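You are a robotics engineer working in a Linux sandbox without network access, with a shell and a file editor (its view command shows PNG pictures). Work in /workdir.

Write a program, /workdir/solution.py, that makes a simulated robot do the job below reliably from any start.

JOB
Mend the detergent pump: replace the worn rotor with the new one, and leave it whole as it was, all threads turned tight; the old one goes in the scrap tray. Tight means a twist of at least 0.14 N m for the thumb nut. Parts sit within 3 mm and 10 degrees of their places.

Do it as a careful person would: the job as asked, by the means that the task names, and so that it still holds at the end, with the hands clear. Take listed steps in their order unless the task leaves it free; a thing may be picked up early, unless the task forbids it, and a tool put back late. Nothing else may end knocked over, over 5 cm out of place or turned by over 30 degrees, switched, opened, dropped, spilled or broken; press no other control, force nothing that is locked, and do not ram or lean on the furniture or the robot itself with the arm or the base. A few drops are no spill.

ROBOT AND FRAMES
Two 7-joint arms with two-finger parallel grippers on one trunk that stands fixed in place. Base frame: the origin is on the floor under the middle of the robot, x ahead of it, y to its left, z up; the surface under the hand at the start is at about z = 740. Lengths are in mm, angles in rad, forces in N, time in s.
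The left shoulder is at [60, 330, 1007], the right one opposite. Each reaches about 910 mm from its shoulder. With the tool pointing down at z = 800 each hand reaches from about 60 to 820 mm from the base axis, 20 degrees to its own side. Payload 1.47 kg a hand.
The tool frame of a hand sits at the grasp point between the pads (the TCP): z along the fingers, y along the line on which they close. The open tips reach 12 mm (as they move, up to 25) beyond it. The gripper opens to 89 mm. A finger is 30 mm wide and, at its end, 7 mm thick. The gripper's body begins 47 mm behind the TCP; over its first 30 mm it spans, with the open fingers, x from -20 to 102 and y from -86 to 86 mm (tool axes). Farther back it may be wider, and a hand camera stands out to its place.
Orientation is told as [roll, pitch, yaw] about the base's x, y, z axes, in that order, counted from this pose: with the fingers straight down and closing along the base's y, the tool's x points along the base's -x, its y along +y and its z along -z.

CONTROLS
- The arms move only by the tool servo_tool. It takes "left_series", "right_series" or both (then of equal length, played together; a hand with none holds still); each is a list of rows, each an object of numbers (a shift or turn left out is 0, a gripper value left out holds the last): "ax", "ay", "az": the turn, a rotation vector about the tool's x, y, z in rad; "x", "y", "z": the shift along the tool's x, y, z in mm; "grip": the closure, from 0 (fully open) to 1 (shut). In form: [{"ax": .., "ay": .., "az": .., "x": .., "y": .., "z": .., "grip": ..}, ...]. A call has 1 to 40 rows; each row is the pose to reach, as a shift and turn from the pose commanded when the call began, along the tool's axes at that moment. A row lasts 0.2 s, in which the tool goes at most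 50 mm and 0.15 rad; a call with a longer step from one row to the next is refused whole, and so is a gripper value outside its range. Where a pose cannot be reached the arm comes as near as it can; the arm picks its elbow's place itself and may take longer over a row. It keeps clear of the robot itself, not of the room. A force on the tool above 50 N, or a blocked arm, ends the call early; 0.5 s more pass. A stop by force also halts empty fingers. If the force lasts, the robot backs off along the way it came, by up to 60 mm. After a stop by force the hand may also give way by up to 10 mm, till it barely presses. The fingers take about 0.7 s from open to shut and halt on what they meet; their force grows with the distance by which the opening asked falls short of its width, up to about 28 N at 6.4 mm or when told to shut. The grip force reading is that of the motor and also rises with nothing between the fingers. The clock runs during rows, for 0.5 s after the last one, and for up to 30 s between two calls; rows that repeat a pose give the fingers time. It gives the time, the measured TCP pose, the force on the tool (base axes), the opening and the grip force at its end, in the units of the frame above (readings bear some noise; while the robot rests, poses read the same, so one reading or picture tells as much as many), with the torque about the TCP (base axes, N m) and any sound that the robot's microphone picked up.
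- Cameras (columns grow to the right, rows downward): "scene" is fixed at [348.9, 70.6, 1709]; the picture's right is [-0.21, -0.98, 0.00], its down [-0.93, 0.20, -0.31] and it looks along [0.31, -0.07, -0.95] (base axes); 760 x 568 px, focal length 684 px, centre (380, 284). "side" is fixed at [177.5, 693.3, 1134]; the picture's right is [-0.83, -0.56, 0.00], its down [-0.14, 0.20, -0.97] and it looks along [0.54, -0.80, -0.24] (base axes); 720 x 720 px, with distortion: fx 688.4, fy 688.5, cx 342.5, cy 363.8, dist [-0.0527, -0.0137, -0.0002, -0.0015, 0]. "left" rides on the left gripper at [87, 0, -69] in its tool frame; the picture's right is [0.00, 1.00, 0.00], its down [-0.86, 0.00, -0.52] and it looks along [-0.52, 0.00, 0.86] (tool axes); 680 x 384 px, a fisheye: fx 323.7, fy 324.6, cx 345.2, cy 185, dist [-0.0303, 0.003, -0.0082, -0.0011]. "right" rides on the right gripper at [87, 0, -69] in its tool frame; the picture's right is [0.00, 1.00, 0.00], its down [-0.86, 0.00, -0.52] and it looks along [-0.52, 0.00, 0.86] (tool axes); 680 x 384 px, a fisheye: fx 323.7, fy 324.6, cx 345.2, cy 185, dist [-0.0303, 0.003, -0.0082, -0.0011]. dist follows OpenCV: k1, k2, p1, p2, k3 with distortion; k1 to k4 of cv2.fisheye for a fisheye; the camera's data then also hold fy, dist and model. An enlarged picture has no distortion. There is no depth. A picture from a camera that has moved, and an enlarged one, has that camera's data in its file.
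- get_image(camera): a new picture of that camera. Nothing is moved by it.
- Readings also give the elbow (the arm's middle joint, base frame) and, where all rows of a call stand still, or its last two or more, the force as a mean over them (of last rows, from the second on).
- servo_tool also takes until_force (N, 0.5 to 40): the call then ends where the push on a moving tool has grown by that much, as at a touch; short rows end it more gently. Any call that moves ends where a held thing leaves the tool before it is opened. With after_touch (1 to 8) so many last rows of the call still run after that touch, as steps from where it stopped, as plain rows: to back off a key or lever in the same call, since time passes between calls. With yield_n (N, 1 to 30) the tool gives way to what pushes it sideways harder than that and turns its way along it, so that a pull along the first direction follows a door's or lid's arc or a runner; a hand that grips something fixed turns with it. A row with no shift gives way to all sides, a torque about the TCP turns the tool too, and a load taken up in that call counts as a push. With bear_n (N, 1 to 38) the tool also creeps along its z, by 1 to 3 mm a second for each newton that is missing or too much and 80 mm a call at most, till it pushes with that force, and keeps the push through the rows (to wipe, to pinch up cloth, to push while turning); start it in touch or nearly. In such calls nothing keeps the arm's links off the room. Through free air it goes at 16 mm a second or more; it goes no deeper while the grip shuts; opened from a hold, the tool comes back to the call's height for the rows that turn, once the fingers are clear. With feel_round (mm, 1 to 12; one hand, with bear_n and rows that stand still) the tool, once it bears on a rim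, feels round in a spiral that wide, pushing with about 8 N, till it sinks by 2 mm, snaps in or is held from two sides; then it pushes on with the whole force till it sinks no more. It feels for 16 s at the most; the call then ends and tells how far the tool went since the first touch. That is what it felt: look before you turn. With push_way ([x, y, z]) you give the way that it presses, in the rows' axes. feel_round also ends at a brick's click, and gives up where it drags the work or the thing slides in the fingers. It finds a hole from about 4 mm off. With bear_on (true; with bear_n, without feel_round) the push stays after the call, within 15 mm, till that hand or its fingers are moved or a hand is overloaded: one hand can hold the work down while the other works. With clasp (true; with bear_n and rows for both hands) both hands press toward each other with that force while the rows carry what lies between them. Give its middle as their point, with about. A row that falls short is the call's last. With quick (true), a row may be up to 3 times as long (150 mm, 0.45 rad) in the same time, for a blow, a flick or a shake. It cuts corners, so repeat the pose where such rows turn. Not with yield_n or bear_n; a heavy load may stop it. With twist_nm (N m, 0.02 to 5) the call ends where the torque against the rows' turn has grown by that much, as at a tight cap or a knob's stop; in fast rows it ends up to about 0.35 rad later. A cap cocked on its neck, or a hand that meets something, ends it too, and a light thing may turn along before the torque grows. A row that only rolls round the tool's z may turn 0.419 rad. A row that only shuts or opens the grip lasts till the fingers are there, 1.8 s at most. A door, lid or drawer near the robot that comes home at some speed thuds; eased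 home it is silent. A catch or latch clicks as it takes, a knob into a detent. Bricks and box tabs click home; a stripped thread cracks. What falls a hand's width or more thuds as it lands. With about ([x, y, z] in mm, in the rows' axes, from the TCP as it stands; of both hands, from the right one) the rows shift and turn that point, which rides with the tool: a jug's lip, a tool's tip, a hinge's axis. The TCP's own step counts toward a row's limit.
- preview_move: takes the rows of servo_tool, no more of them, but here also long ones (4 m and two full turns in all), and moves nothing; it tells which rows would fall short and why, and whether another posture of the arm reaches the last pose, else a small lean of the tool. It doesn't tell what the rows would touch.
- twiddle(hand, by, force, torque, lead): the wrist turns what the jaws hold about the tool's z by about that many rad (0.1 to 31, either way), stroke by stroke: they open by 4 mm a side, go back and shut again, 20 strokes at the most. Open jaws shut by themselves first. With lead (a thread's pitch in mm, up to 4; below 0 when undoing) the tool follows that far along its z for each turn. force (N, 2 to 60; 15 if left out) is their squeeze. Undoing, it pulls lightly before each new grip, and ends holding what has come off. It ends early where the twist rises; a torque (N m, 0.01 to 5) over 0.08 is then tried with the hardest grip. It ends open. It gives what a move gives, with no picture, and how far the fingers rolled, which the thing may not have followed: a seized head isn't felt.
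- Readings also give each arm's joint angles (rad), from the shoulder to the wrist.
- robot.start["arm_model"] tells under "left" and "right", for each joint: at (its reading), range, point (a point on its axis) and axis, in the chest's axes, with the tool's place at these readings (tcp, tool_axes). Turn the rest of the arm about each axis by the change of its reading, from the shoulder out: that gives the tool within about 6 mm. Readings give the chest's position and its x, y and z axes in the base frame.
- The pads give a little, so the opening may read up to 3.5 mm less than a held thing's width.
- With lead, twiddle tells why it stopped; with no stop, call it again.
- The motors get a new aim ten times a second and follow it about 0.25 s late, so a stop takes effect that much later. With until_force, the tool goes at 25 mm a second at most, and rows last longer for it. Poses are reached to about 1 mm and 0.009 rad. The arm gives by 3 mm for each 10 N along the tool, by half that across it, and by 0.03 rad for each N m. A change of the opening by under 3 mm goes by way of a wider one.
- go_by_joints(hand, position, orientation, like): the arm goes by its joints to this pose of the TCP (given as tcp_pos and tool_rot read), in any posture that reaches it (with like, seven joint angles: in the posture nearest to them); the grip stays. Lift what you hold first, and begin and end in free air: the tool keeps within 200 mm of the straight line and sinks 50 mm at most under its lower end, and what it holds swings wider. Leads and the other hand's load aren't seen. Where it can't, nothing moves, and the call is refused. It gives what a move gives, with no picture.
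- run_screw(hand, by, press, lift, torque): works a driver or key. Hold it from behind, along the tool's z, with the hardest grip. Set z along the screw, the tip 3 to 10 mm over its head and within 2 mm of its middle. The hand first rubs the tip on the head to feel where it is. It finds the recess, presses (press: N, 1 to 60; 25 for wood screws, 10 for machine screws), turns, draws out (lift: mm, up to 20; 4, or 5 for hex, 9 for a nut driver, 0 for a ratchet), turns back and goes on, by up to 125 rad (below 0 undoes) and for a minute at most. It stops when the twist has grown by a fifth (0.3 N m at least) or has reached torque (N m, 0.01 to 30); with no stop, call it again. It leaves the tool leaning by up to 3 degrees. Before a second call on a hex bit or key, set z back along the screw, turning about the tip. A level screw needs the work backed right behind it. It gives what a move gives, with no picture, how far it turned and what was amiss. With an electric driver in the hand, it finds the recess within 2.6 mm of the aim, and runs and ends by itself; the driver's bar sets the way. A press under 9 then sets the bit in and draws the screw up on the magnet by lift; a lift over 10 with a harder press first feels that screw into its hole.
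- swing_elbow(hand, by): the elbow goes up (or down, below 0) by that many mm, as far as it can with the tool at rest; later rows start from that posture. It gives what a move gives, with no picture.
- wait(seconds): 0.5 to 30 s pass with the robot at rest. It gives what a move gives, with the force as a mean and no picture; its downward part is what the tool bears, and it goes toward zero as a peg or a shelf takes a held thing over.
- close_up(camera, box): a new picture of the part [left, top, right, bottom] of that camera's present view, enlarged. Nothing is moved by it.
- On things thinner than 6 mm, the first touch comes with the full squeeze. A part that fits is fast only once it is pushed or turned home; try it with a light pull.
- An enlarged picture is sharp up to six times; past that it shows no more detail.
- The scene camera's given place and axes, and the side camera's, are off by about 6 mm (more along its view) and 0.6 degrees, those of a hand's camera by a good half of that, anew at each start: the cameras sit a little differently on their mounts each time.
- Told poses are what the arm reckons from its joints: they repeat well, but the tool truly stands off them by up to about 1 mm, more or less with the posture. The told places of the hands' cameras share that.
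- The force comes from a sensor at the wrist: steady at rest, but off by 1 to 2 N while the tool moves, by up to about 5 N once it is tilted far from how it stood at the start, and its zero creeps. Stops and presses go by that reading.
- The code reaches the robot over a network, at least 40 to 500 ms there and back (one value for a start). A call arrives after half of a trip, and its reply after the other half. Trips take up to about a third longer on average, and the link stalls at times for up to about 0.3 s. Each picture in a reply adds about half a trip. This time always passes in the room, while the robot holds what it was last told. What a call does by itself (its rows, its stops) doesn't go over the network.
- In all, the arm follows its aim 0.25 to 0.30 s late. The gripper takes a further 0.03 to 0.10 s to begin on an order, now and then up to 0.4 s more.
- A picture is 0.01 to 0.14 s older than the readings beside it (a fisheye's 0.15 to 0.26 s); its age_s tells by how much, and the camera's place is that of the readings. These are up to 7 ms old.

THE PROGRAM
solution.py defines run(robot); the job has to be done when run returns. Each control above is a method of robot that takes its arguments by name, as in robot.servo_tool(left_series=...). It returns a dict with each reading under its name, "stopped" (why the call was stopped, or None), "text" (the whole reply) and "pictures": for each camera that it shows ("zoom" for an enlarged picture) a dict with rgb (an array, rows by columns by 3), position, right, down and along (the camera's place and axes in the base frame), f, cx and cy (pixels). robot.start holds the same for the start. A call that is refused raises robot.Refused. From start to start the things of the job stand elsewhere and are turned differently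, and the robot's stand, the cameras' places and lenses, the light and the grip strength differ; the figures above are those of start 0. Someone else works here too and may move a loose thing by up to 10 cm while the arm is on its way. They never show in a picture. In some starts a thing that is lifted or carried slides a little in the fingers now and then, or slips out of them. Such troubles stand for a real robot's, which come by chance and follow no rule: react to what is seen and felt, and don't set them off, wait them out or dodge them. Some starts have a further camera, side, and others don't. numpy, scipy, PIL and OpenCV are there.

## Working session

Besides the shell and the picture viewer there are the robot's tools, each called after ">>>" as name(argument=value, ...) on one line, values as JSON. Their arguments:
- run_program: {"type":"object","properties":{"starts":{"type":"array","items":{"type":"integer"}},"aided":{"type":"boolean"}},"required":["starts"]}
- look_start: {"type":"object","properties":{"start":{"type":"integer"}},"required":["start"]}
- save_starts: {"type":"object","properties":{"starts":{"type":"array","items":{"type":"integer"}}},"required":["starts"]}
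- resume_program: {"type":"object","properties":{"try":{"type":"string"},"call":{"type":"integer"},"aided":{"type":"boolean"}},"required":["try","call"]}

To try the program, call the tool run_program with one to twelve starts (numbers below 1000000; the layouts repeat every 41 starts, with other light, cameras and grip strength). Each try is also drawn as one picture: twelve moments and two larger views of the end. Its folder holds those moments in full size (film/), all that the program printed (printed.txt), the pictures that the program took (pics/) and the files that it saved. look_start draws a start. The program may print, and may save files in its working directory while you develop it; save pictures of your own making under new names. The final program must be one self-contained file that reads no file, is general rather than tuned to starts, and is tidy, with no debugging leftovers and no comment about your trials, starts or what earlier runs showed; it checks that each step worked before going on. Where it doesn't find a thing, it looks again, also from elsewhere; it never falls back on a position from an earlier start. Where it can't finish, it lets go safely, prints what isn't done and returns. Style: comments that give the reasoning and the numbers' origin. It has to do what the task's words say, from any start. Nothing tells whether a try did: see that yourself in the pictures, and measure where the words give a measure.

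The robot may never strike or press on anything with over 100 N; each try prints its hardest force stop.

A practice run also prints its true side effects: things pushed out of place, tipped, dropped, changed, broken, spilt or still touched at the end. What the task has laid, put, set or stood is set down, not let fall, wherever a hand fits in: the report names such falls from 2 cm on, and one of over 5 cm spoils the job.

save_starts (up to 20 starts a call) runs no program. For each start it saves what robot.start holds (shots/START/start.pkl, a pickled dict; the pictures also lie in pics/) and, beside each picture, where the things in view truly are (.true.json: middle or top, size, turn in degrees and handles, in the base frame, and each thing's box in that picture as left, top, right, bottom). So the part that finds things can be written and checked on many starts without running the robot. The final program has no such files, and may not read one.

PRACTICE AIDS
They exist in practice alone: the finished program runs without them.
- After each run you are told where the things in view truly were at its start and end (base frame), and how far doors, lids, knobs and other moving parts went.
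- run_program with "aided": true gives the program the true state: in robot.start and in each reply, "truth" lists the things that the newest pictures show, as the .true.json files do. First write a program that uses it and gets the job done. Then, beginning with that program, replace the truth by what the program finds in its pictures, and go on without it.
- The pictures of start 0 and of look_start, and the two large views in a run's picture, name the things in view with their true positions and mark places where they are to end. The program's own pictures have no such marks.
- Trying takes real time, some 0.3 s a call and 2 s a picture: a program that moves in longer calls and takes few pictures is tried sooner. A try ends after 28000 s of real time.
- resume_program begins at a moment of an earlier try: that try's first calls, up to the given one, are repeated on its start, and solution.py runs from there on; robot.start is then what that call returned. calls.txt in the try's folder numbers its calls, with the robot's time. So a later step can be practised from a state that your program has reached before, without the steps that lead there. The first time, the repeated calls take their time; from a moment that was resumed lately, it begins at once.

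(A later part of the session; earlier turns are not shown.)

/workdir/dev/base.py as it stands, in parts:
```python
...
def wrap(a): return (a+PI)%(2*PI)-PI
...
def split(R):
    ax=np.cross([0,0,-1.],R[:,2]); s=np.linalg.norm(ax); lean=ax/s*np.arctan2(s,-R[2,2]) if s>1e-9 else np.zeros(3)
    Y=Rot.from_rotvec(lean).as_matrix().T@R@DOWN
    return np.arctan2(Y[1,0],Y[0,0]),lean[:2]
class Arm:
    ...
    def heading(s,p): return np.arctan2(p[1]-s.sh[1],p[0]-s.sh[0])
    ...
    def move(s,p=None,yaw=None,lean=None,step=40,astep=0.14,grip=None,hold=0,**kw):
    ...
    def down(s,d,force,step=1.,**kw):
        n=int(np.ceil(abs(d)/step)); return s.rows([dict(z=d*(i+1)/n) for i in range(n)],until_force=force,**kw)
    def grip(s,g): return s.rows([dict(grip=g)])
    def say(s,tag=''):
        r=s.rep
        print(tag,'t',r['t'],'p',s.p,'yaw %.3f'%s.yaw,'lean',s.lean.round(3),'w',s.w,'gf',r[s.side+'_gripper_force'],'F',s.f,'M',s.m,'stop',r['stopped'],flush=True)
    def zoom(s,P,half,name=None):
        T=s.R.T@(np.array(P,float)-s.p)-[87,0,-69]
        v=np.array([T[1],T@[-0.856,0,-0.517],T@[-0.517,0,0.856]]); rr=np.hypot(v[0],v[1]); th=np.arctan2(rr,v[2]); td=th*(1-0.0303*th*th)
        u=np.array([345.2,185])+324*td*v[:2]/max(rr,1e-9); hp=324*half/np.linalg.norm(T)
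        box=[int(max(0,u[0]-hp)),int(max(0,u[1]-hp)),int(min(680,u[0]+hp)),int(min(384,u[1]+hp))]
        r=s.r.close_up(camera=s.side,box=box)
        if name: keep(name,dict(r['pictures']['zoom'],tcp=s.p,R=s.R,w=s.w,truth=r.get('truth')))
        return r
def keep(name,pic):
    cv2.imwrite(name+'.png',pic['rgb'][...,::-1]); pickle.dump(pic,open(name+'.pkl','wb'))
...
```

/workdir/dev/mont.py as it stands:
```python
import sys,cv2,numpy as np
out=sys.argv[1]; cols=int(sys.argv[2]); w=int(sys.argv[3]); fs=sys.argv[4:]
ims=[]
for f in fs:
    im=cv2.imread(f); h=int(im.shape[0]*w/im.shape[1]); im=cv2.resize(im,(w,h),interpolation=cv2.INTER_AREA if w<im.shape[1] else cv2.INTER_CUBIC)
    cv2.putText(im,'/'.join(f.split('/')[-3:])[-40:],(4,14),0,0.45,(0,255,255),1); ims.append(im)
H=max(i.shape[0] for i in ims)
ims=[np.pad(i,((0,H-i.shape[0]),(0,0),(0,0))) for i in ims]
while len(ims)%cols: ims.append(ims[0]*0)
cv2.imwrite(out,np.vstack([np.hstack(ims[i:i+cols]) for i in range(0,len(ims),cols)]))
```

```bash
cd /workdir; cat > dev/cam.py <<'E'
import numpy as np, cv2
def project(pic,P):
    d=np.asarray(P,float)-pic['position']
    x,y,z=d@pic['right'],d@pic['down'],d@pic['along']
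    m=pic.get('model')
    if m=='fisheye':
        r=np.maximum(np.hypot(x,y),1e-9); t=np.arctan2(r,z); k=pic['dist']; t2=t*t
        s=t*(1+t2*(k[0]+t2*(k[1]+t2*(k[2]+t2*k[3]))))/r; s=np.where(t<1.3,s,1e3)
        u,v=x*s,y*s
    else:
        z=np.maximum(z,1e-6); u,v=x/z,y/z
        if m=='radial':
            k=pic['dist']; r2=np.minimum(u*u+v*v,2); g=1+r2*(k[0]+r2*(k[1]+r2*k[4]))
            u,v=u*g+2*k[2]*u*v+k[3]*(r2+2*u*u),v*g+k[2]*(r2+2*v*v)+2*k[3]*u*v
    return np.stack([pic['cx']+pic['f']*u,pic['cy']+pic.get('fy',pic['f'])*v],-1)
def ortho(pic,x0,x1,y0,y1,z,res):
    X,Y=np.meshgrid(np.arange(x1,x0,-res),np.arange(y1,y0,-res),indexing='ij')
    uv=project(pic,np.stack([X,Y,X*0+z],-1)).astype(np.float32)
    return cv2.remap(pic['rgb'],uv[...,0]-0.5,uv[...,1]-0.5,cv2.INTER_LINEAR)
E
python3 - <<'E'
import sys; sys.path.insert(0,'/workdir/dev')
from cam import *
import pickle,json,glob
ims=[]
for s in range(20):
    d=pickle.load(open(f'/workdir/shots/{s}/start.pkl','rb'))
    T={}
    for f in glob.glob(f'/workdir/shots/{s}/pics/*.true.json'):
        for t in json.load(open(f))['things']:
            if 'centre' in t: T[t['name']]=t
    c=np.array(T['pump cover']['centre'])
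    print(s,c[:2],[(n,(np.array(T[n]['centre'])-c)[:2].tolist(),T[n]['yaw']) for n in ('leaflet','scrap tray','new rotor') if n in T])
    o=ortho(d['pictures']['scene'],c[0]-350,c[0]+450,c[1]-600,c[1]+500,740,2.75)
    for k in range(-3,5): cv2.line(o,(0,int((450-k*100)/2.75)),(8,int((450-k*100)/2.75)),(255,0,0))
    ims.append(o[...,::-1])
cv2.imwrite('/workdir/out/a.png',np.vstack([np.hstack(ims[i*5:i*5+5]) for i in range(4)]))
E
```

```text
0 [620. 110.] [('scrap tray', [35.0, -268.0], 175.0), ('new rotor', [-48.0, -145.0], -40.0)]
1 [670.  60.] [('scrap tray', [-72.0, -204.0], -118.0), ('new rotor', [92.0, -206.0], 40.0)]
2 [670. 210.] [('scrap tray', [129.0, -235.0], -125.0), ('new rotor', [-21.0, -134.0], -67.0)]
3 [620. 260.] [('scrap tray', [-55.0, -271.0], -70.0), ('new rotor', [68.0, -206.0], 2.0)]
4 [620. 210.] [('scrap tray', [67.0, -170.0], 154.0), ('new rotor', [-103.0, -202.0], -82.0)]
5 [570. 210.] [('new rotor', [25.0, -187.0], -17.0)]
6 [570. 160.] [('scrap tray', [66.0, -295.0], -72.0), ('new rotor', [-28.0, -166.0], 39.0)]
7 [570. 210.] [('scrap tray', [82.0, -117.0], 68.0), ('new rotor', [2.0, -249.0], -170.0)]
8 [570. 160.] [('scrap tray', [5.0, -278.0], -89.0), ('new rotor', [30.0, 152.0], 112.0)]
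9 [620. 210.] [('new rotor', [-75.0, -178.0], -113.0)]
10 [570. 160.] [('scrap tray', [44.0, -193.0], -85.0), ('new rotor', [-89.0, -231.0], -6.0)]
11 [670. 210.] [('leaflet', [230.0, 79.0], -87.0), ('scrap tray', [-3.0, -258.0], 14.0), ('new rotor', [15.0, -130.0], -19.0)]
12 [570. 260.] [('scrap tray', [37.0, -252.0], 23.0), ('new rotor', [126.0, 56.0], 73.0)]
13 [620. 210.] [('scrap tray', [-61.0, -208.0], -53.0), ('new rotor', [-125.0, -75.0], -27.0)]
14 [620.  60.] [('scrap tray', [62.0, -247.0], 95.0), ('new rotor', [-63.0, -177.0], -15.0)]
15 [670. 110.] [('new rotor', [74.0, -284.0], -10.0)]
16 [620. 160.] [('scrap tray', [-102.0, -178.0], -44.0), ('new rotor', [46.0, -203.0], -102.0)]
17 [570. 210.] [('leaflet', [220.0, 166.0], -94.0), ('scrap tray', [111.0, -207.0], -53.0), ('new rotor', [0.0, 142.0], -44.0)]
18 [570. 160.] [('scrap tray', [12.0, -319.0], -136.0), ('new rotor', [-98.0, 32.0], -70.0)]
19 [620. 160.] [('new rotor', [80.0, -337.0], -26.0)]
```

View /workdir/out/a.png

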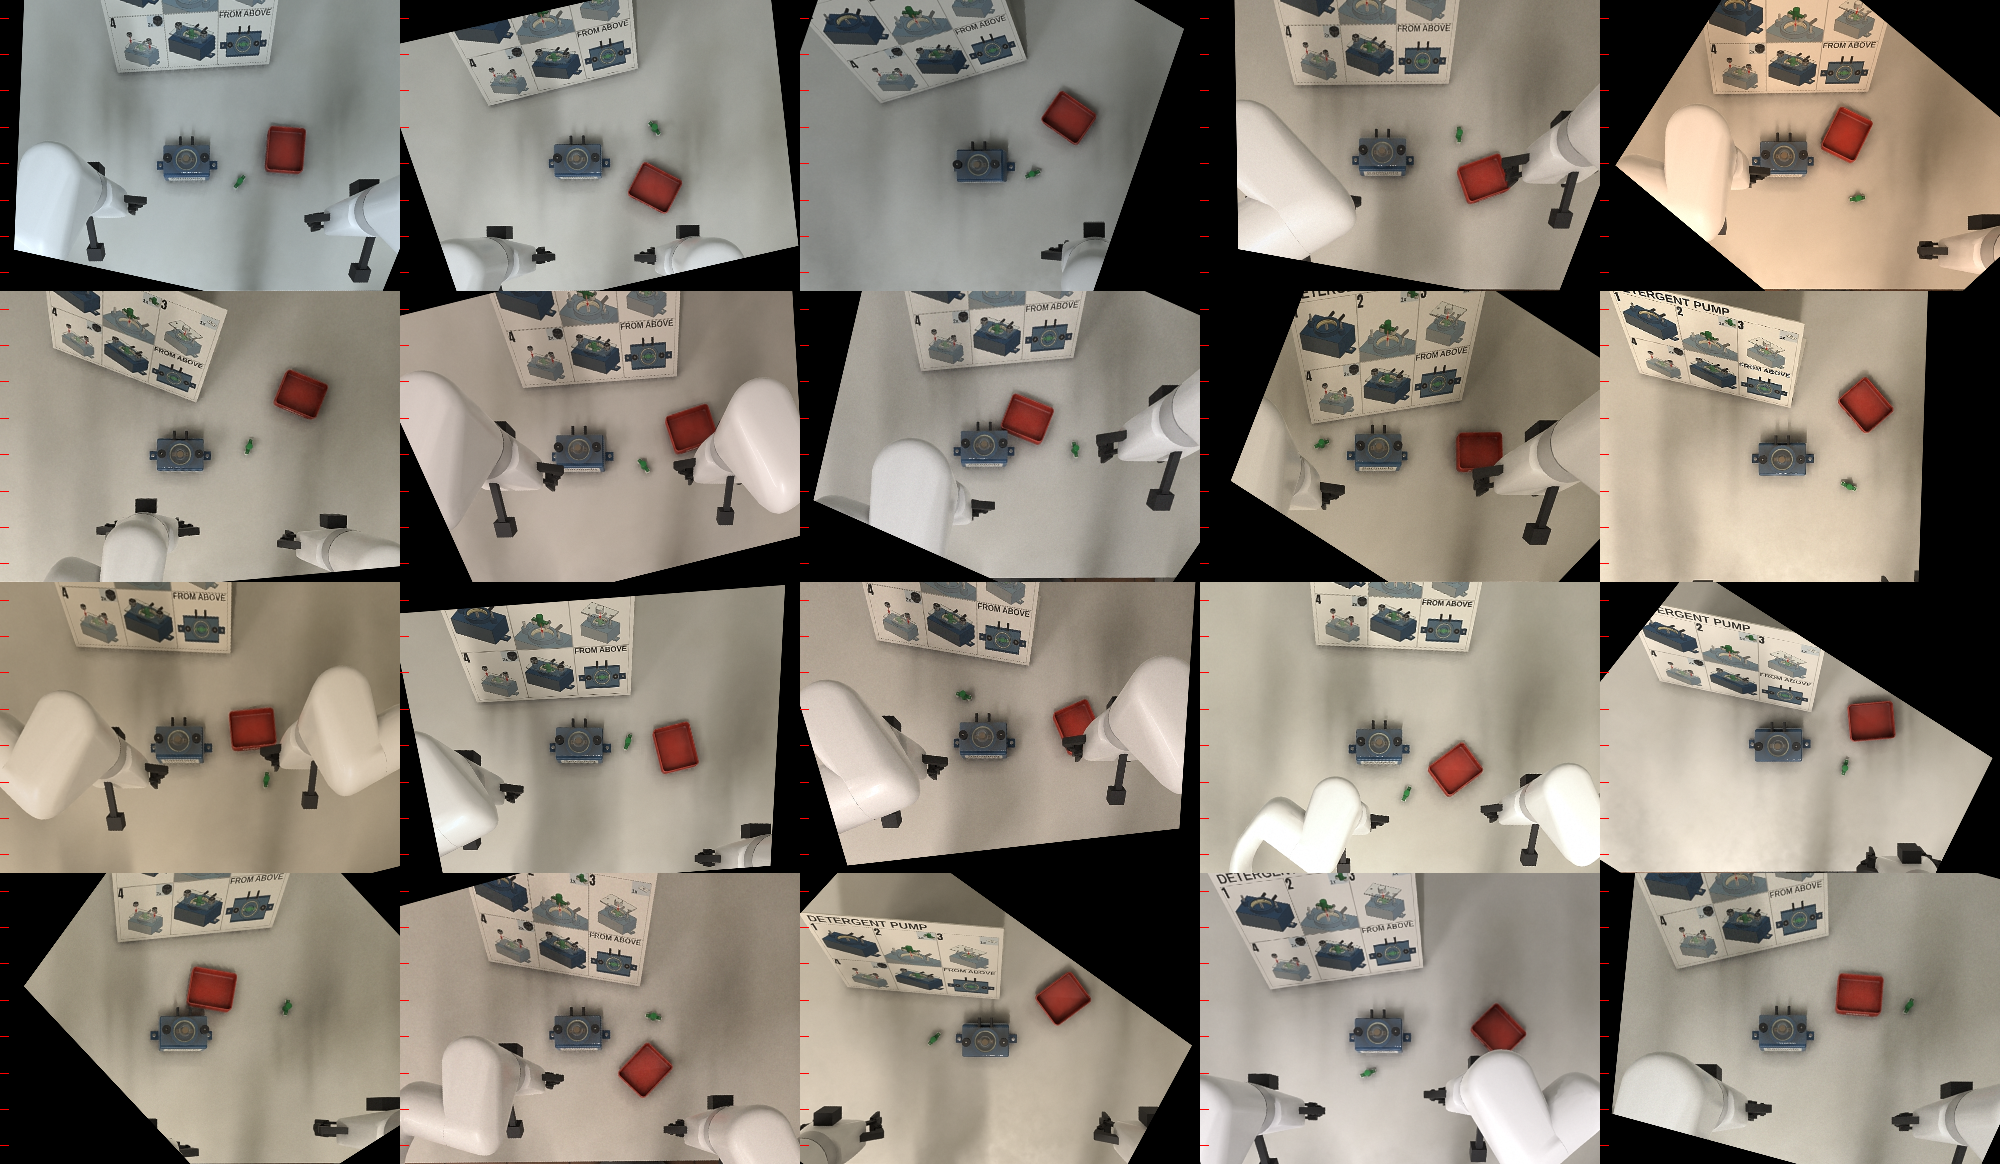

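```bash
cd /workdir; cat > dev/x.py <<'E'
def T(rep,name):
    for t in rep.get('truth',[]):
        if t['name']==name and 'centre' in t: return t
def run(robot):
    np.set_printoptions(suppress=True,precision=2)
    L=Arm(robot,'left'); V=(0,0)
    c=np.array(T(robot.start,'pump cover')['centre']); rot=T(robot.start,'new rotor')
    h=L.heading(c)
    L.move([c[0]-60,c[1],960],h+1.0,V)
    r=robot.get_image(camera='left'); keep('wide',dict(r['pictures']['left'],tcp=L.p,R=L.R,truth=r['truth']))
    for k,a in enumerate((1.0,2.5,3.8,5.3)):
        L.move([c[0],c[1],865 if k%2 else 890],h+a,V); L.zoom([c[0],c[1],805],72,'cal%d'%k)
    for k in range(3):
        P=np.array(rot['centre']); y=np.radians(rot['yaw']); hh=L.heading(P); y=hh+1.3+(y-hh-1.3)%PI
        L.move([P[0],P[1],865],y,V,grip=0.5); r=L.zoom(P,110,'hover%d'%k); rot=T(r,'new rotor') or rot; print('hover',rot['centre'],rot['yaw'])
        if np.linalg.norm(np.array(rot['centre'])-P)>2: continue
        L.move([P[0],P[1],800],y,V); r=L.zoom(P,50,'near%d'%k); rot=T(r,'new rotor') or rot; print('near',rot['centre'],rot['yaw'])
        if np.linalg.norm(np.array(rot['centre'])-P)>2: L.move([P[0],P[1],865]); continue
        break
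    L.move([P[0],P[1],778],y,V,step=10); L.grip(1); L.say('shut')
    way=[[P[0],P[1],800],[P[0],P[1],870]]+[[c[0]-150,c[1],870],[c[0],c[1],870],[c[0]-100,c[1]+120,850],[c[0]-150,c[1],800]]*2
    for k,w in enumerate(way):
        L.move(w,y+0.4*(k%3),V); rep=L.rep; r=L.zoom(L.p+L.R[:,2]*22,35,'held%d'%k); t=T(r,'new rotor')
        print(k,'t',rep['t'],'w',L.w,'gf',rep['left_gripper_force'],'stop',rep['stopped'],'in hand',None if t is None else (L.R.T@(t['centre']-L.p),round(np.degrees(wrap(np.radians(t['yaw'])-L.yaw))),t['tilt']),[l for l in rep['text'].split('\n') if not l.startswith(('right_','chest','t:','left_','left joints'))])
        if L.w<5:
            r=robot.get_image(camera='scene'); print('   fell',L.p,T(r,'new rotor')); 
            r=robot.get_image(camera='left'); keep('fell',dict(r['pictures']['left'],tcp=L.p,R=L.R,truth=r['truth'])); return
    L.move([L.p[0],L.p[1],790]); L.down(20,2); L.grip(0.5); L.move([L.p[0],L.p[1],870])
E
cat dev/base.py dev/x.py > solution.py
```

```text
(no output)
```

>>> run_program(starts=[2,3,4,5,6,7,8,9,10,11,12,13], aided=true)

```text
start 2: the program ran to its end; ended at 49 s after 41 calls; force stops 0; side effects: none; picture: runs/011_start2/film.png
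truly, at the start (base frame, mm): new rotor middle [649.0, 76.0, 753.0], turned -67.0 degrees; pump cover middle [670.0, 210.0, 809.0], turned -90.0 degrees; thumb nut middle [670.0, 258.0, 810.0], turned -90.0 degrees; thumb nut middle [670.0, 162.0, 810.0], turned -90.0 degrees; worn rotor middle [670.0, 210.0, 799.0], turned -90.0 degrees; scrap tray top [799.0, -25.0, 744.0], turned -125.0 degrees; scrap tray middle [799.0, -25.0, 754.0], turned -125.0 degrees
truly, at the end (base frame, mm): new rotor middle [521.0, 209.0, 753.0], turned -68.0 degrees; pump cover middle [670.0, 210.0, 809.0], turned -90.0 degrees; thumb nut middle [670.0, 258.0, 810.0], turned -90.0 degrees; thumb nut middle [670.0, 162.0, 810.0], turned -90.0 degrees; worn rotor middle [670.0, 210.0, 799.0], turned -90.0 degrees; scrap tray top [799.0, -25.0, 744.0], turned -125.0 degrees; scrap tray middle [799.0, -25.0, 754.0], turned -125.0 degrees
hover [649.0, 76.0, 753.0] -67.0
near [649.0, 76.0, 753.0] -67.0
shut t 23.1 p [648.2  76.6 777.3] yaw 1.974 lean [ 0. -0.] w 16.1 gf 27.5 F [ 0.1  0.3 -0.3] M [-0.04  0.01  0.  ] stop None
0 t 24.0 w 16.1 gf 27.9 stop None in hand (array([ 0.77, -0.43, 24.7 ]), 180, 0) []
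1 t 25.5 w 16.1 gf 27.9 stop None in hand (array([ 0.86, -0.79, 24.2 ]), 179, 0) []
2 t 28.1 w 16.1 gf 27.8 stop None in hand (array([ 0.44,  0.53, 24.6 ]), 179, 0) []
3 t 30.3 w 16.1 gf 28.4 stop None in hand (array([ 0.13, -0.13, 24.7 ]), 180, 0) []
4 t 32.1 w 16.1 gf 27.7 stop None in hand (array([ 0.52,  0.06, 25.  ]), 179, 0) []
5 t 33.7 w 16.1 gf 27.9 stop None in hand (array([ 1.33,  1.46, 24.29]), 179, 0) []
6 t 36.6 w 16.1 gf 28.0 stop None in hand (array([ 0.71, -0.84, 25.  ]), 180, 0) []
7 t 38.4 w 16.1 gf 28.3 stop None in hand (array([ 0.94, -0.36, 24.91]), 179, 0) []
8 t 40.2 w 16.1 gf 27.5 stop None in hand (array([ 0.6 ,  0.25, 24.4 ]), 180, 0) []
9 t 42.2 w 16.1 gf 27.7 stop None in hand (array([ 1.1 , -0.19, 24.4 ]), 180, 0) []

start 3: the program ran to its end; ended at 52 s after 41 calls; force stops 0; side effects: none; picture: runs/011_start3/film.png
truly, at the start (base frame, mm): new rotor middle [688.0, 54.0, 753.0], turned 2.0 degrees; pump cover middle [620.0, 260.0, 809.0], turned -90.0 degrees; thumb nut middle [620.0, 308.0, 810.0], turned -90.0 degrees; thumb nut middle [620.0, 212.0, 810.0], turned -90.0 degrees; worn rotor middle [620.0, 260.0, 799.0], turned -90.0 degrees; scrap tray top [565.0, -11.0, 744.0], turned -70.0 degrees; scrap tray middle [565.0, -11.0, 754.0], turned -70.0 degrees
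truly, at the end (base frame, mm): new rotor middle [471.0, 259.0, 753.0], turned 2.0 degrees; pump cover middle [620.0, 260.0, 809.0], turned -90.0 degrees; thumb nut middle [620.0, 308.0, 810.0], turned -90.0 degrees; thumb nut middle [620.0, 212.0, 810.0], turned -90.0 degrees; worn rotor middle [620.0, 260.0, 799.0], turned -90.0 degrees; scrap tray top [565.0, -11.0, 744.0], turned -70.0 degrees; scrap tray middle [565.0, -11.0, 754.0], turned -70.0 degrees; leaflet middle [922.0, 293.0, 873.0], turned -89.0 degrees
hover [688.0, 54.0, 753.0] 2.0
near [688.0, 54.0, 753.0] 2.0
shut t 26.4 p [687.6  55.  776.6] yaw 3.171 lean [-0.    0.01] w 16.1 gf 28.3 F [-0.1 -0.1  0.1] M [ 0.01 -0.01  0.  ] stop None
0 t 27.4 w 16.1 gf 28.2 stop None in hand (array([-0.54,  0.66, 24.59]), 180, 1) []
1 t 28.7 w 16.1 gf 28.0 stop None in hand (array([ 0.01,  0.27, 22.8 ]), -180, 0) []
2 t 31.0 w 16.1 gf 27.9 stop None in hand (array([-0.65, -0.67, 24.4 ]), -180, 0) []
3 t 32.9 w 16.1 gf 28.0 stop None in hand (array([ 0.02,  0.7 , 25.2 ]), 180, 0) []
4 t 35.3 w 16.1 gf 27.3 stop None in hand (array([ 0.29,  0.45, 23.7 ]), -180, 0) []
5 t 36.9 w 16.1 gf 27.8 stop None in hand (array([-0.39, -0.23, 24.2 ]), -180, 0) []
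6 t 38.8 w 16.1 gf 28.1 stop None in hand (array([-0.23,  0.16, 24.1 ]), 180, 0) []
7 t 41.1 w 16.1 gf 27.3 stop None in hand (array([-0.31, -0.06, 24.1 ]), -180, 0) []
8 t 42.8 w 16.1 gf 27.9 stop None in hand (array([-0.25,  0.41, 24.1 ]), -180, 0) []
9 t 44.7 w 16.1 gf 27.9 stop None in hand (array([ 0.1 ,  0.87, 24.2 ]), 180, 1) []

start 4: the program ran to its end; ended at 56 s after 41 calls; force stops 0; side effects: none; picture: runs/011_start4/film.png
truly, at the start (base frame, mm): new rotor middle [517.0, 8.0, 753.0], turned -82.0 degrees; pump cover middle [620.0, 210.0, 809.0], turned -90.0 degrees; thumb nut middle [620.0, 258.0, 810.0], turned -90.0 degrees; thumb nut middle [620.0, 162.0, 810.0], turned -90.0 degrees; worn rotor middle [620.0, 210.0, 799.0], turned -90.0 degrees; scrap tray top [687.0, 40.0, 744.0], turned 154.0 degrees; scrap tray middle [687.0, 40.0, 754.0], turned 154.0 degrees
truly, at the end (base frame, mm): new rotor middle [471.0, 210.0, 753.0], turned -82.0 degrees; pump cover middle [620.0, 210.0, 809.0], turned -90.0 degrees; thumb nut middle [620.0, 258.0, 810.0], turned -90.0 degrees; thumb nut middle [620.0, 162.0, 810.0], turned -90.0 degrees; worn rotor middle [620.0, 210.0, 799.0], turned -90.0 degrees; scrap tray top [687.0, 40.0, 744.0], turned 154.0 degrees; scrap tray middle [687.0, 40.0, 754.0], turned 154.0 degrees; leaflet middle [901.0, 190.0, 873.0], turned -89.0 degrees
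hover [517.0, 8.0, 753.0] -82.0
near [517.0, 8.0, 753.0] -82.0
shut t 26.9 p [517.3   8.3 777.8] yaw 1.711 lean [-0. -0.] w 15.9 gf 27.7 F [-0.5  0.   0.2] M [-0.01 -0.08 -0.01] stop None
0 t 27.9 w 15.9 gf 27.9 stop None in hand (array([ 0.12, -0.05, 24.3 ]), 180, 0) []
1 t 29.6 w 15.9 gf 27.9 stop None in hand (array([ 0.17,  0.21, 25.4 ]), -180, 1) []
2 t 32.0 w 15.9 gf 27.6 stop None in hand (array([ 0.67,  0.22, 25.2 ]), -180, 0) []
3 t 34.3 w 15.9 gf 28.3 stop None in hand (array([-1.15, -1.29, 25.  ]), -179, 0) []
4 t 37.1 w 15.9 gf 28.1 stop None in hand (array([ 1.26,  0.  , 25.2 ]), 180, 0) []
5 t 39.9 w 15.9 gf 27.6 stop None in hand (array([ 0.77,  0.34, 25.5 ]), -180, 0) []
6 t 42.3 w 15.9 gf 28.0 stop None in hand (array([-0.3 , -0.03, 24.9 ]), -179, 0) []
7 t 44.3 w 15.9 gf 27.7 stop None in hand (array([-0.46,  0.17, 25.41]), -180, 1) []
8 t 46.3 w 15.9 gf 27.6 stop None in hand (array([ 0.88,  0.54, 25.21]), -180, 0) []
9 t 48.6 w 15.9 gf 27.4 stop None in hand (array([ 0.33,  0.02, 24.8 ]), -180, 0) []

start 5: the program ran to its end; ended at 65 s after 40 calls; force stops 0; side effects: none; picture: runs/011_start5/film.png
truly, at the start (base frame, mm): new rotor middle [595.0, 23.0, 753.0], turned -17.0 degrees; pump cover middle [570.0, 210.0, 809.0], turned -90.0 degrees; thumb nut middle [570.0, 258.0, 810.0], turned -90.0 degrees; thumb nut middle [570.0, 162.0, 810.0], turned -90.0 degrees; worn rotor middle [570.0, 210.0, 799.0], turned -90.0 degrees; scrap tray top [736.0, -116.0, 744.0], turned -112.0 degrees
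truly, at the end (base frame, mm): new rotor middle [420.0, 210.0, 753.0], turned -16.0 degrees; pump cover middle [570.0, 210.0, 809.0], turned -90.0 degrees; thumb nut middle [570.0, 258.0, 810.0], turned -90.0 degrees; thumb nut middle [570.0, 162.0, 810.0], turned -90.0 degrees; worn rotor middle [570.0, 210.0, 799.0], turned -90.0 degrees; scrap tray top [736.0, -116.0, 744.0], turned -112.0 degrees
hover [595.0, 23.0, 753.0] -17.0
near [595.0, 23.0, 753.0] -17.0
shut t 28.7 p [595.2  23.8 777.9] yaw 2.840 lean [-0.01 -0.  ] w 16.1 gf 28.1 F [ 0.1 -0.1  0.2] M [0.01 0.01 0.  ] stop None
0 t 30.1 w 16.1 gf 28.4 stop None in hand (array([-0.91, -0.17, 25.3 ]), -179, 1) []
1 t 32.5 w 16.1 gf 28.0 stop None in hand (array([-0.12,  0.13, 25.2 ]), -180, 1) []
2 t 35.6 w 16.1 gf 27.6 stop None in hand (array([ 0.19, -0.17, 25.4 ]), -180, 1) []
3 t 38.5 w 16.1 gf 28.1 stop None in hand (array([-0.72, -0.1 , 25.7 ]), 180, 1) []
4 t 41.2 w 16.1 gf 28.3 stop None in hand (array([-0.16, -0.29, 25.4 ]), -180, 1) []
5 t 43.7 w 16.1 gf 28.3 stop None in hand (array([-0.54,  0.23, 25.  ]), 180, 1) []
6 t 46.6 w 16.1 gf 28.4 stop None in hand (array([-0.92, -0.22, 24.8 ]), -180, 1) []
7 t 49.9 w 16.1 gf 28.1 stop None in hand (array([-0.28, -0.39, 25.4 ]), -180, 1) []
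8 t 53.1 w 16.1 gf 28.3 stop None in hand (array([-0.54, -0.23, 25.6 ]), -180, 1) []
9 t 56.0 w 16.1 gf 27.8 stop None in hand (array([-1.56, -0.15, 25.8 ]), -179, 1) []

start 6: the program ran to its end; ended at 45 s after 40 calls; force stops 0; side effects: none; picture: runs/011_start6/film.png
truly, at the start (base frame, mm): new rotor middle [542.0, -6.0, 753.0], turned 39.0 degrees; pump cover middle [570.0, 160.0, 809.0], turned -90.0 degrees; thumb nut middle [570.0, 208.0, 810.0], turned -90.0 degrees; thumb nut middle [570.0, 112.0, 810.0], turned -90.0 degrees; worn rotor middle [570.0, 160.0, 799.0], turned -90.0 degrees; scrap tray top [636.0, -135.0, 744.0], turned -72.0 degrees; scrap tray middle [636.0, -135.0, 754.0], turned -72.0 degrees
truly, at the end (base frame, mm): new rotor middle [419.0, 161.0, 753.0], turned 39.0 degrees; pump cover middle [570.0, 160.0, 809.0], turned -90.0 degrees; thumb nut middle [570.0, 208.0, 810.0], turned -90.0 degrees; thumb nut middle [570.0, 112.0, 810.0], turned -90.0 degrees; worn rotor middle [570.0, 160.0, 799.0], turned -90.0 degrees; scrap tray top [636.0, -135.0, 744.0], turned -72.0 degrees; scrap tray middle [636.0, -135.0, 754.0], turned -72.0 degrees; leaflet middle [868.0, 118.0, 873.0], turned -86.0 degrees
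hover [542.0, -6.0, 753.0] 39.0
near [542.0, -6.0, 753.0] 39.0
shut t 19.1 p [541.7  -6.4 778.3] yaw 3.829 lean [-0.    0.01] w 16.0 gf 28.1 F [-0.2 -0.1 -0.1] M [ 0.01 -0.03  0.  ] stop None
0 t 20.0 w 16.0 gf 27.7 stop None in hand (array([ 0.39, -0.36, 24.6 ]), -180, 1) []
1 t 21.4 w 16.0 gf 27.5 stop None in hand (array([-0.32, -0.04, 24.7 ]), -180, 0) []
2 t 23.5 w 16.0 gf 27.6 stop None in hand (array([ 0.17,  0.06, 24.5 ]), 180, 1) []
3 t 25.6 w 16.0 gf 27.8 stop None in hand (array([-0.73,  0.12, 24.9 ]), -180, 0) []
4 t 27.2 w 16.0 gf 28.3 stop None in hand (array([ 0.15, -1.04, 25.49]), 180, 1) []
5 t 28.9 w 16.0 gf 27.7 stop None in hand (array([ 0.21, -0.35, 25.5 ]), -180, 1) []
6 t 31.1 w 16.0 gf 28.0 stop None in hand (array([-0.68, -0.5 , 24.9 ]), 180, 0) []
7 t 32.9 w 16.0 gf 27.8 stop None in hand (array([-0.26, -0.88, 25.6 ]), -180, 0) []
8 t 35.4 w 16.0 gf 27.2 stop None in hand (array([-0.29, -0.47, 25.5 ]), -180, 0) []
9 t 37.5 w 16.0 gf 27.6 stop None in hand (array([-1.03, -0.22, 25.4 ]), 180, 0) []

start 7: the program ran to its end; ended at 45 s after 40 calls; force stops 0; side effects: none; picture: runs/011_start7/film.png
truly, at the start (base frame, mm): new rotor middle [572.0, -39.0, 753.0], turned -170.0 degrees; pump cover middle [570.0, 210.0, 809.0], turned -90.0 degrees; thumb nut middle [570.0, 258.0, 810.0], turned -90.0 degrees; thumb nut middle [570.0, 162.0, 810.0], turned -90.0 degrees; worn rotor middle [570.0, 210.0, 799.0], turned -90.0 degrees; scrap tray top [652.0, 93.0, 744.0], turned 68.0 degrees; scrap tray middle [652.0, 93.0, 754.0], turned 68.0 degrees
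truly, at the end (base frame, mm): new rotor middle [421.0, 210.0, 753.0], turned -170.0 degrees; pump cover middle [570.0, 210.0, 809.0], turned -90.0 degrees; thumb nut middle [570.0, 258.0, 810.0], turned -90.0 degrees; thumb nut middle [570.0, 162.0, 810.0], turned -90.0 degrees; worn rotor middle [570.0, 210.0, 799.0], turned -90.0 degrees; scrap tray top [652.0, 93.0, 744.0], turned 68.0 degrees; scrap tray middle [652.0, 93.0, 754.0], turned 68.0 degrees
hover [572.0, -39.0, 753.0] -170.0
near [572.0, -39.0, 753.0] -170.0
shut t 20.6 p [571.8 -39.1 778.5] yaw 3.316 lean [-0. -0.] w 16.0 gf 27.5 F [ 0.2 -0.1  0.6] M [0.01 0.02 0.  ] stop None
0 t 21.4 w 16.0 gf 27.9 stop None in hand (array([ 0.38,  0.17, 25.5 ]), 1, 1) []
1 t 22.6 w 16.0 gf 28.5 stop None in hand (array([-0.15, -0.3 , 25.9 ]), 0, 1) []
2 t 25.3 w 16.0 gf 28.0 stop None in hand (array([ 0.97, -0.67, 22.81]), 0, 0) []
3 t 27.4 w 16.0 gf 27.9 stop None in hand (array([ 0.29, -0.6 , 22.2 ]), 0, 0) []
4 t 29.0 w 16.0 gf 27.6 stop None in hand (array([ 0.17, -0.1 , 22.  ]), 0, 1) []
5 t 30.5 w 16.0 gf 27.7 stop None in hand (array([-0.15,  0.56, 21.9 ]), 0, 0) []
6 t 32.5 w 16.0 gf 27.4 stop None in hand (array([ 0.02, -0.17, 22.3 ]), 0, 0) []
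7 t 34.0 w 16.0 gf 28.4 stop None in hand (array([-0.36, -0.11, 22.1 ]), 0, 1) []
8 t 35.6 w 16.0 gf 28.2 stop None in hand (array([ 0.38,  0.3 , 21.5 ]), 0, 0) []
9 t 37.5 w 16.0 gf 28.5 stop None in hand (array([ 0.81, -0.7 , 22.3 ]), 0, 0) []

start 8: the program ran to its end; ended at 49 s after 41 calls; force stops 0; side effects: none; picture: runs/011_start8/film.png
truly, at the start (base frame, mm): new rotor middle [600.0, 312.0, 753.0], turned 112.0 degrees; pump cover middle [570.0, 160.0, 809.0], turned -90.0 degrees; thumb nut middle [570.0, 208.0, 810.0], turned -90.0 degrees; thumb nut middle [570.0, 112.0, 810.0], turned -90.0 degrees; worn rotor middle [570.0, 160.0, 799.0], turned -90.0 degrees; scrap tray top [575.0, -118.0, 744.0], turned -89.0 degrees; scrap tray middle [575.0, -118.0, 754.0], turned -89.0 degrees
truly, at the end (base frame, mm): new rotor middle [419.0, 161.0, 753.0], turned 113.0 degrees; pump cover middle [570.0, 160.0, 809.0], turned -90.0 degrees; thumb nut middle [570.0, 208.0, 810.0], turned -90.0 degrees; thumb nut middle [570.0, 112.0, 810.0], turned -90.0 degrees; worn rotor middle [570.0, 160.0, 799.0], turned -90.0 degrees; scrap tray top [575.0, -118.0, 744.0], turned -89.0 degrees; scrap tray middle [575.0, -118.0, 754.0], turned -89.0 degrees; leaflet middle [785.0, 148.0, 873.0], turned -81.0 degrees
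hover [600.0, 312.0, 753.0] 112.0
near [600.0, 312.0, 753.0] 112.0
shut t 23.3 p [599.3 312.  776.8] yaw 1.952 lean [0.01 0.  ] w 16.0 gf 27.8 F [ 0.1  0.  -0.1] M [ 0.    0.01 -0.01] stop None
0 t 24.2 w 16.0 gf 28.2 stop None in hand (array([-0.05,  0.3 , 24.5 ]), 0, 1) []
1 t 25.9 w 16.0 gf 27.6 stop None in hand (array([-0.4 ,  0.78, 24.1 ]), 0, 0) []
2 t 28.1 w 16.0 gf 28.3 stop None in hand (array([-0.85,  0.09, 23.7 ]), 1, 0) []
3 t 30.2 w 16.0 gf 27.3 stop None in hand (array([-0.21,  1.38, 24.1 ]), 1, 0) []
4 t 32.1 w 16.0 gf 27.7 stop None in hand (array([-0.7 ,  0.99, 24.21]), 0, 0) []
5 t 33.9 w 16.0 gf 27.9 stop None in hand (array([-1.1 ,  0.33, 24.09]), 0, 1) []
6 t 36.1 w 16.0 gf 28.1 stop None in hand (array([-0.84,  0.34, 24.  ]), 1, 0) []
7 t 38.0 w 16.0 gf 27.6 stop None in hand (array([-1.04,  1.03, 24.9 ]), 0, 0) []
8 t 39.8 w 16.0 gf 27.9 stop None in hand (array([-1.66,  0.63, 24.19]), 0, 0) []
9 t 41.9 w 16.0 gf 28.0 stop None in hand (array([-0.36,  0.75, 23.7 ]), 1, 0) []

start 9: the program ran to its end; ended at 50 s after 41 calls; force stops 0; side effects: none; picture: runs/011_start9/film.png
truly, at the start (base frame, mm): new rotor middle [545.0, 32.0, 753.0], turned -113.0 degrees; pump cover middle [620.0, 210.0, 809.0], turned -90.0 degrees; thumb nut middle [620.0, 258.0, 810.0], turned -90.0 degrees; thumb nut middle [620.0, 162.0, 810.0], turned -90.0 degrees; worn rotor middle [620.0, 210.0, 799.0], turned -90.0 degrees; scrap tray top [763.0, -12.0, 744.0], turned -139.0 degrees
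truly, at the end (base frame, mm): new rotor middle [469.0, 210.0, 753.0], turned -113.0 degrees; pump cover middle [620.0, 210.0, 809.0], turned -90.0 degrees; thumb nut middle [620.0, 258.0, 810.0], turned -90.0 degrees; thumb nut middle [620.0, 162.0, 810.0], turned -90.0 degrees; worn rotor middle [620.0, 210.0, 799.0], turned -90.0 degrees; scrap tray top [763.0, -12.0, 744.0], turned -139.0 degrees; scrap tray middle [763.0, -12.0, 754.0], turned -139.0 degrees
hover [545.0, 32.0, 753.0] -113.0
near [545.0, 32.0, 753.0] -113.0
shut t 24.0 p [544.8  32.7 778.1] yaw 1.173 lean [-0. -0.] w 15.9 gf 28.0 F [0.6 0.4 0.1] M [-0.05  0.06  0.  ] stop None
0 t 24.9 w 15.9 gf 27.9 stop None in hand (array([ 0.64,  0.7 , 25.1 ]), 179, 1) []
1 t 26.2 w 15.9 gf 27.9 stop None in hand (array([ 0.25,  0.8 , 25.8 ]), 180, 1) []
2 t 28.7 w 15.9 gf 28.0 stop None in hand (array([ 0.65,  0.43, 25.4 ]), 179, 1) []
3 t 31.4 w 15.9 gf 28.2 stop None in hand (array([ 0.54,  1.11, 26.  ]), 180, 1) []
4 t 33.6 w 15.9 gf 28.0 stop None in hand (array([-0.03,  0.73, 26.  ]), 179, 1) []
5 t 35.1 w 15.9 gf 27.9 stop None in hand (array([-0.12,  1.08, 25.6 ]), 179, 1) []
6 t 37.8 w 15.9 gf 27.7 stop None in hand (array([ 0.66,  0.94, 25.1 ]), 180, 1) []
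7 t 39.5 w 15.9 gf 27.7 stop None in hand (array([-0.2 ,  0.85, 25.2 ]), 179, 1) []
8 t 41.2 w 15.9 gf 27.8 stop None in hand (array([ 0.39,  1.01, 25.5 ]), 179, 1) []
9 t 43.1 w 15.9 gf 28.2 stop None in hand (array([ 1.2 ,  1.43, 25.01]), 180, 1) []

start 10: the program ran to its end; ended at 30 s after 20 calls; force stops 0; side effects: none; picture: runs/011_start10/film.png
truly, at the start (base frame, mm): new rotor middle [481.0, -71.0, 753.0], turned -6.0 degrees; pump cover middle [570.0, 160.0, 809.0], turned -90.0 degrees; thumb nut middle [570.0, 208.0, 810.0], turned -90.0 degrees; thumb nut middle [570.0, 112.0, 810.0], turned -90.0 degrees; worn rotor middle [570.0, 160.0, 799.0], turned -90.0 degrees; scrap tray top [614.0, -33.0, 744.0], turned -85.0 degrees; scrap tray middle [614.0, -33.0, 754.0], turned -85.0 degrees
truly, at the end (base frame, mm): new rotor middle [481.0, -71.0, 753.0], turned -6.0 degrees; pump cover middle [570.0, 160.0, 809.0], turned -90.0 degrees; thumb nut middle [570.0, 208.0, 810.0], turned -90.0 degrees; thumb nut middle [570.0, 112.0, 810.0], turned -90.0 degrees; worn rotor middle [570.0, 160.0, 799.0], turned -90.0 degrees; scrap tray top [614.0, -33.0, 744.0], turned -85.0 degrees; scrap tray middle [614.0, -33.0, 754.0], turned -85.0 degrees
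    | left hand out of reach, approached as far as the arm can: row 11 (row 11: the arm would meet the other arm; short by 9.0 mm and 0.07 rad) | left joints allow a turn about the tool's z of: [4.712, -0.175]
hover [481.0, -71.0, 753.0] -6.0
    | left hand out of reach, approached as far as the arm can: row 2 (row 2: the arm would meet the other arm; short by 23.0 mm and 0.122 rad) | left joints allow a turn about the tool's z of: [4.712, -0.698]
near [481.0, -71.0, 753.0] -6.0
    | left hand out of reach, approached as far as the arm can: row 1 (row 1: the arm would meet the other arm; short by 10.0 mm and 0.035 rad) | left joints allow a turn about the tool's z of: [4.712, -0.698]
shut t 27.2 p [497.6 -27.1 849.3] yaw 3.403 lean [-0. -0.] w 0.0 gf 20.9 F [-0.1 -0.6  0.5] M [0.08 0.   0.  ] stop None
    | left hand out of reach, approached as far as the arm can: row 1 (row 1: the arm would meet the other arm; short by 23.0 mm and 0.122 rad) | left joints allow a turn about the tool's z of: [4.712, -0.698]
0 t 28.4 w 0.0 gf 21.0 stop None in hand (array([-27.58,  37.63,  96.43]), 159, 0) ['left hand out of reach, approached as far as the arm can: row 1 (row 1: the arm would meet the other arm; short by 23.0 mm and 0.122 rad)']
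   fell [497.6 -27.1 849.3] {'name': 'new rotor', 'centre': [481.0, -71.0, 753.0], 'size': [47.0, 16.0, 25.0], 'yaw': -6.0, 'tilt': 0, 'foot_top_z': [740.0, 765.0]}

start 11: the program ran to its end; ended at 55 s after 41 calls; force stops 0; side effects: none; picture: runs/011_start11/film.png
truly, at the start (base frame, mm): new rotor middle [685.0, 80.0, 753.0], turned -19.0 degrees; pump cover middle [670.0, 210.0, 809.0], turned -90.0 degrees; thumb nut middle [670.0, 258.0, 810.0], turned -90.0 degrees; thumb nut middle [670.0, 162.0, 810.0], turned -90.0 degrees; worn rotor middle [670.0, 210.0, 799.0], turned -90.0 degrees; scrap tray top [667.0, -48.0, 744.0], turned 14.0 degrees; scrap tray middle [667.0, -48.0, 754.0], turned 14.0 degrees; leaflet middle [900.0, 289.0, 873.0], turned -87.0 degrees
truly, at the end (base frame, mm): new rotor middle [520.0, 211.0, 753.0], turned -19.0 degrees; pump cover middle [670.0, 210.0, 809.0], turned -90.0 degrees; thumb nut middle [670.0, 258.0, 810.0], turned -90.0 degrees; thumb nut middle [670.0, 162.0, 810.0], turned -90.0 degrees; worn rotor middle [670.0, 210.0, 799.0], turned -90.0 degrees; scrap tray top [667.0, -48.0, 744.0], turned 14.0 degrees; scrap tray middle [667.0, -48.0, 754.0], turned 14.0 degrees; leaflet middle [900.0, 289.0, 873.0], turned -87.0 degrees
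hover [685.0, 80.0, 753.0] -19.0
near [685.0, 80.0, 753.0] -19.0
shut t 28.2 p [684.4  79.3 777.9] yaw 2.808 lean [-0. -0.] w 16.0 gf 28.1 F [-0.1  0.   0.1] M [ 0.01 -0.02  0.01] stop None
0 t 29.2 w 16.0 gf 27.8 stop None in hand (array([ 0.42, -0.24, 25.  ]), -180, 0) []
1 t 30.7 w 16.0 gf 28.1 stop None in hand (array([ 0.67, -0.2 , 24.7 ]), 180, 0) []
2 t 33.0 w 16.0 gf 27.9 stop None in hand (array([ 0.73, -0.46, 25.2 ]), -180, 1) []
3 t 35.3 w 16.0 gf 28.4 stop None in hand (array([ 0.41, -0.92, 25.  ]), 180, 0) []
4 t 37.1 w 16.0 gf 28.1 stop None in hand (array([ 0.26, -0.1 , 25.4 ]), 180, 0) []
5 t 38.8 w 16.0 gf 27.6 stop None in hand (array([ 0.76, -0.71, 25.4 ]), -180, 0) []
6 t 40.9 w 16.0 gf 27.7 stop None in hand (array([ 0.54,  0.15, 25.4 ]), -180, 0) []
7 t 42.5 w 16.0 gf 27.7 stop None in hand (array([ 0.39, -0.62, 25.5 ]), -180, 0) []
8 t 45.0 w 16.0 gf 28.0 stop None in hand (array([ 0.64, -0.92, 24.9 ]), 180, 0) []
9 t 47.2 w 16.0 gf 28.1 stop None in hand (array([ 0.74, -0.22, 24.8 ]), -180, 0) []

start 12: the program ran to its end; ended at 49 s after 41 calls; force stops 0; side effects: none; picture: runs/011_start12/film.png
truly, at the start (base frame, mm): new rotor middle [696.0, 316.0, 753.0], turned 73.0 degrees; pump cover middle [570.0, 260.0, 809.0], turned -90.0 degrees; thumb nut middle [570.0, 308.0, 810.0], turned -90.0 degrees; thumb nut middle [570.0, 212.0, 810.0], turned -90.0 degrees; worn rotor middle [570.0, 260.0, 799.0], turned -90.0 degrees; scrap tray top [607.0, 8.0, 744.0], turned 23.0 degrees; scrap tray middle [607.0, 8.0, 754.0], turned 23.0 degrees
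truly, at the end (base frame, mm): new rotor middle [421.0, 260.0, 753.0], turned 73.0 degrees; pump cover middle [570.0, 260.0, 809.0], turned -90.0 degrees; thumb nut middle [570.0, 308.0, 810.0], turned -90.0 degrees; thumb nut middle [570.0, 212.0, 810.0], turned -90.0 degrees; worn rotor middle [570.0, 260.0, 799.0], turned -90.0 degrees; scrap tray top [607.0, 8.0, 744.0], turned 23.0 degrees; scrap tray middle [607.0, 8.0, 754.0], turned 23.0 degrees
hover [696.0, 316.0, 753.0] 73.0
near [696.0, 316.0, 753.0] 73.0
shut t 25.1 p [695.8 316.  777.4] yaw 4.414 lean [-0.01  0.  ] w 16.1 gf 27.7 F [ 0.1 -0.2  0.1] M [0.04 0.   0.  ] stop None
0 t 26.0 w 16.1 gf 28.4 stop None in hand (array([-0.62,  0.33, 25.  ]), 179, 1) []
1 t 27.4 w 16.1 gf 28.3 stop None in hand (array([-0.68,  0.36, 24.5 ]), 179, 1) []
2 t 29.8 w 16.1 gf 28.3 stop None in hand (array([-0.4 , -0.02, 24.1 ]), 179, 0) []
3 t 31.7 w 16.1 gf 27.7 stop None in hand (array([ 0.43,  0.34, 25.  ]), 179, 0) []
4 t 33.3 w 16.1 gf 27.9 stop None in hand (array([-0.18, -0.32, 24.8 ]), 179, 0) []
5 t 34.9 w 16.1 gf 27.9 stop None in hand (array([ 0.64,  0.12, 25.4 ]), 179, 0) []
6 t 36.8 w 16.1 gf 27.9 stop None in hand (array([ 0.71,  0.13, 24.1 ]), 175, 2) []
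7 t 38.6 w 16.1 gf 28.1 stop None in hand (array([ 0.13,  0.02, 23.4 ]), 180, 1) []
8 t 40.1 w 16.1 gf 28.3 stop None in hand (array([ 0.82, -0.41, 23.4 ]), 179, 1) []
9 t 42.1 w 16.1 gf 27.7 stop None in hand (array([ 0.72,  0.23, 23.5 ]), -180, 1) []

start 13: the program ran to its end; ended at 57 s after 40 calls; force stops 0; side effects: none; picture: runs/011_start13/film.png
truly, at the start (base frame, mm): new rotor middle [495.0, 135.0, 753.0], turned -27.0 degrees; pump cover middle [620.0, 210.0, 809.0], turned -90.0 degrees; thumb nut middle [620.0, 258.0, 810.0], turned -90.0 degrees; thumb nut middle [620.0, 162.0, 810.0], turned -90.0 degrees; worn rotor middle [620.0, 210.0, 799.0], turned -90.0 degrees; scrap tray top [559.0, 2.0, 744.0], turned -53.0 degrees; scrap tray middle [559.0, 2.0, 754.0], turned -53.0 degrees
truly, at the end (base frame, mm): new rotor middle [471.0, 210.0, 753.0], turned -27.0 degrees; pump cover middle [620.0, 210.0, 809.0], turned -90.0 degrees; thumb nut middle [620.0, 258.0, 810.0], turned -90.0 degrees; thumb nut middle [620.0, 162.0, 810.0], turned -90.0 degrees; worn rotor middle [620.0, 210.0, 799.0], turned -90.0 degrees; scrap tray top [559.0, 2.0, 744.0], turned -53.0 degrees; scrap tray middle [559.0, 2.0, 754.0], turned -53.0 degrees
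hover [495.0, 135.0, 753.0] -27.0
near [495.0, 135.0, 753.0] -27.0
shut t 25.0 p [494.4 135.6 778.3] yaw 2.672 lean [ 0. -0.] w 16.0 gf 27.9 F [-0.2 -0.1  0.9] M [-0.03  0.    0.  ] stop None
0 t 26.1 w 16.0 gf 27.4 stop None in hand (array([ 0.6 ,  0.09, 25.7 ]), 180, 1) []
1 t 28.1 w 16.0 gf 27.5 stop None in hand (array([ 0.52,  0.26, 25.3 ]), -180, 1) []
2 t 30.2 w 16.0 gf 27.8 stop None in hand (array([ 0.02, -0.54, 25.8 ]), -180, 1) []
3 t 32.8 w 16.0 gf 28.2 stop None in hand (array([ 1.08, -0.58, 25.7 ]), 180, 1) []
4 t 35.0 w 16.0 gf 28.1 stop None in hand (array([ 1.05, -1.13, 25.8 ]), -180, 1) []
5 t 37.4 w 16.0 gf 28.0 stop None in hand (array([ 1.18,  0.42, 25.8 ]), -180, 1) []
6 t 39.9 w 16.0 gf 27.7 stop None in hand (array([ 1.15, -0.65, 25.49]), -180, 1) []
7 t 42.1 w 16.0 gf 28.3 stop None in hand (array([ 0.04, -0.86, 24.9 ]), 180, 1) []
8 t 45.1 w 16.0 gf 28.1 stop None in hand (array([ 0.58,  0.  , 26.3 ]), -180, 1) []
9 t 47.8 w 16.0 gf 28.5 stop None in hand (array([ 1.17, -0.6 , 26.1 ]), 180, 1) []
```

```bash
cd /workdir; python3 -c "
import pickle,numpy as np
np.set_printoptions(suppress=True,precision=4)
for n in ('cal0','held1'):
    p=pickle.load(open('runs/011_start4/%s.pkl'%n,'rb')); R=p['R']
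    print(R.T@(p['position']-p['tcp']),R.T@p['right'],R.T@p['down'],R.T@p['along'],p['f'],p['cx'],p['cy'],p['rgb'].shape)
for s in (2,3,4,5,6,7):
    p=pickle.load(open('runs/011_start%d/wide.pkl'%s,'rb')); R=p['R']
    print(R.T@(p['position']-p['tcp']),R.T@p['along'],p['f'],p['fy'],p['cx'],p['cy'],p['dist'],p['rgb'].shape)
"; python3 dev/mont.py out/a.png 4 480 runs/011_start{2,4}/cal?.png runs/011_start{5,8,10,13}/cal1.png
```

```text
[ 86.1975  -0.1845 -68.8   ] [-0.0012  1.      0.0013] [-0.855  -0.0004 -0.5186] [-0.5186 -0.0017  0.855 ] 727.5 343.4 370.7 (680, 680, 3)
[ 87.3637  -0.1072 -68.9647] [-0.0008  1.0001  0.0005] [-0.8564 -0.0004 -0.5164] [-0.5163 -0.0008  0.8563] 1074.9 340.8 70.7 (680, 680, 3)
[ 86.1368   0.41   -67.8993] [-0.5174 -0.0005  0.8557] 323.7 324.6 345.2 185.0 [-0.0303  0.003  -0.0082 -0.0011] (384, 680, 3)
[ 85.8623   0.1612 -68.1432] [-0.5164  0.001   0.8564] 323.7 324.6 345.2 185.0 [-0.0303  0.003  -0.0082 -0.0011] (384, 680, 3)
[ 87.0558  -0.7214 -68.7777] [-0.5167 -0.0048  0.8561] 323.7 324.6 345.2 185.0 [-0.0303  0.003  -0.0082 -0.0011] (384, 680, 3)
[ 87.4016   0.3553 -68.6245] [-0.5177 -0.003   0.8556] 323.7 324.6 345.2 185.0 [-0.0303  0.003  -0.0082 -0.0011] (384, 680, 3)
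[ 87.2446  -0.1978 -67.8752] [-0.5169 -0.0007  0.856 ] 323.7 324.6 345.2 185.0 [-0.0303  0.003  -0.0082 -0.0011] (384, 680, 3)
[ 86.2782   0.2343 -68.2282] [-0.5179  0.0017  0.8555] 323.7 324.6 345.2 185.0 [-0.0303  0.003  -0.0082 -0.0011] (384, 680, 3)
```

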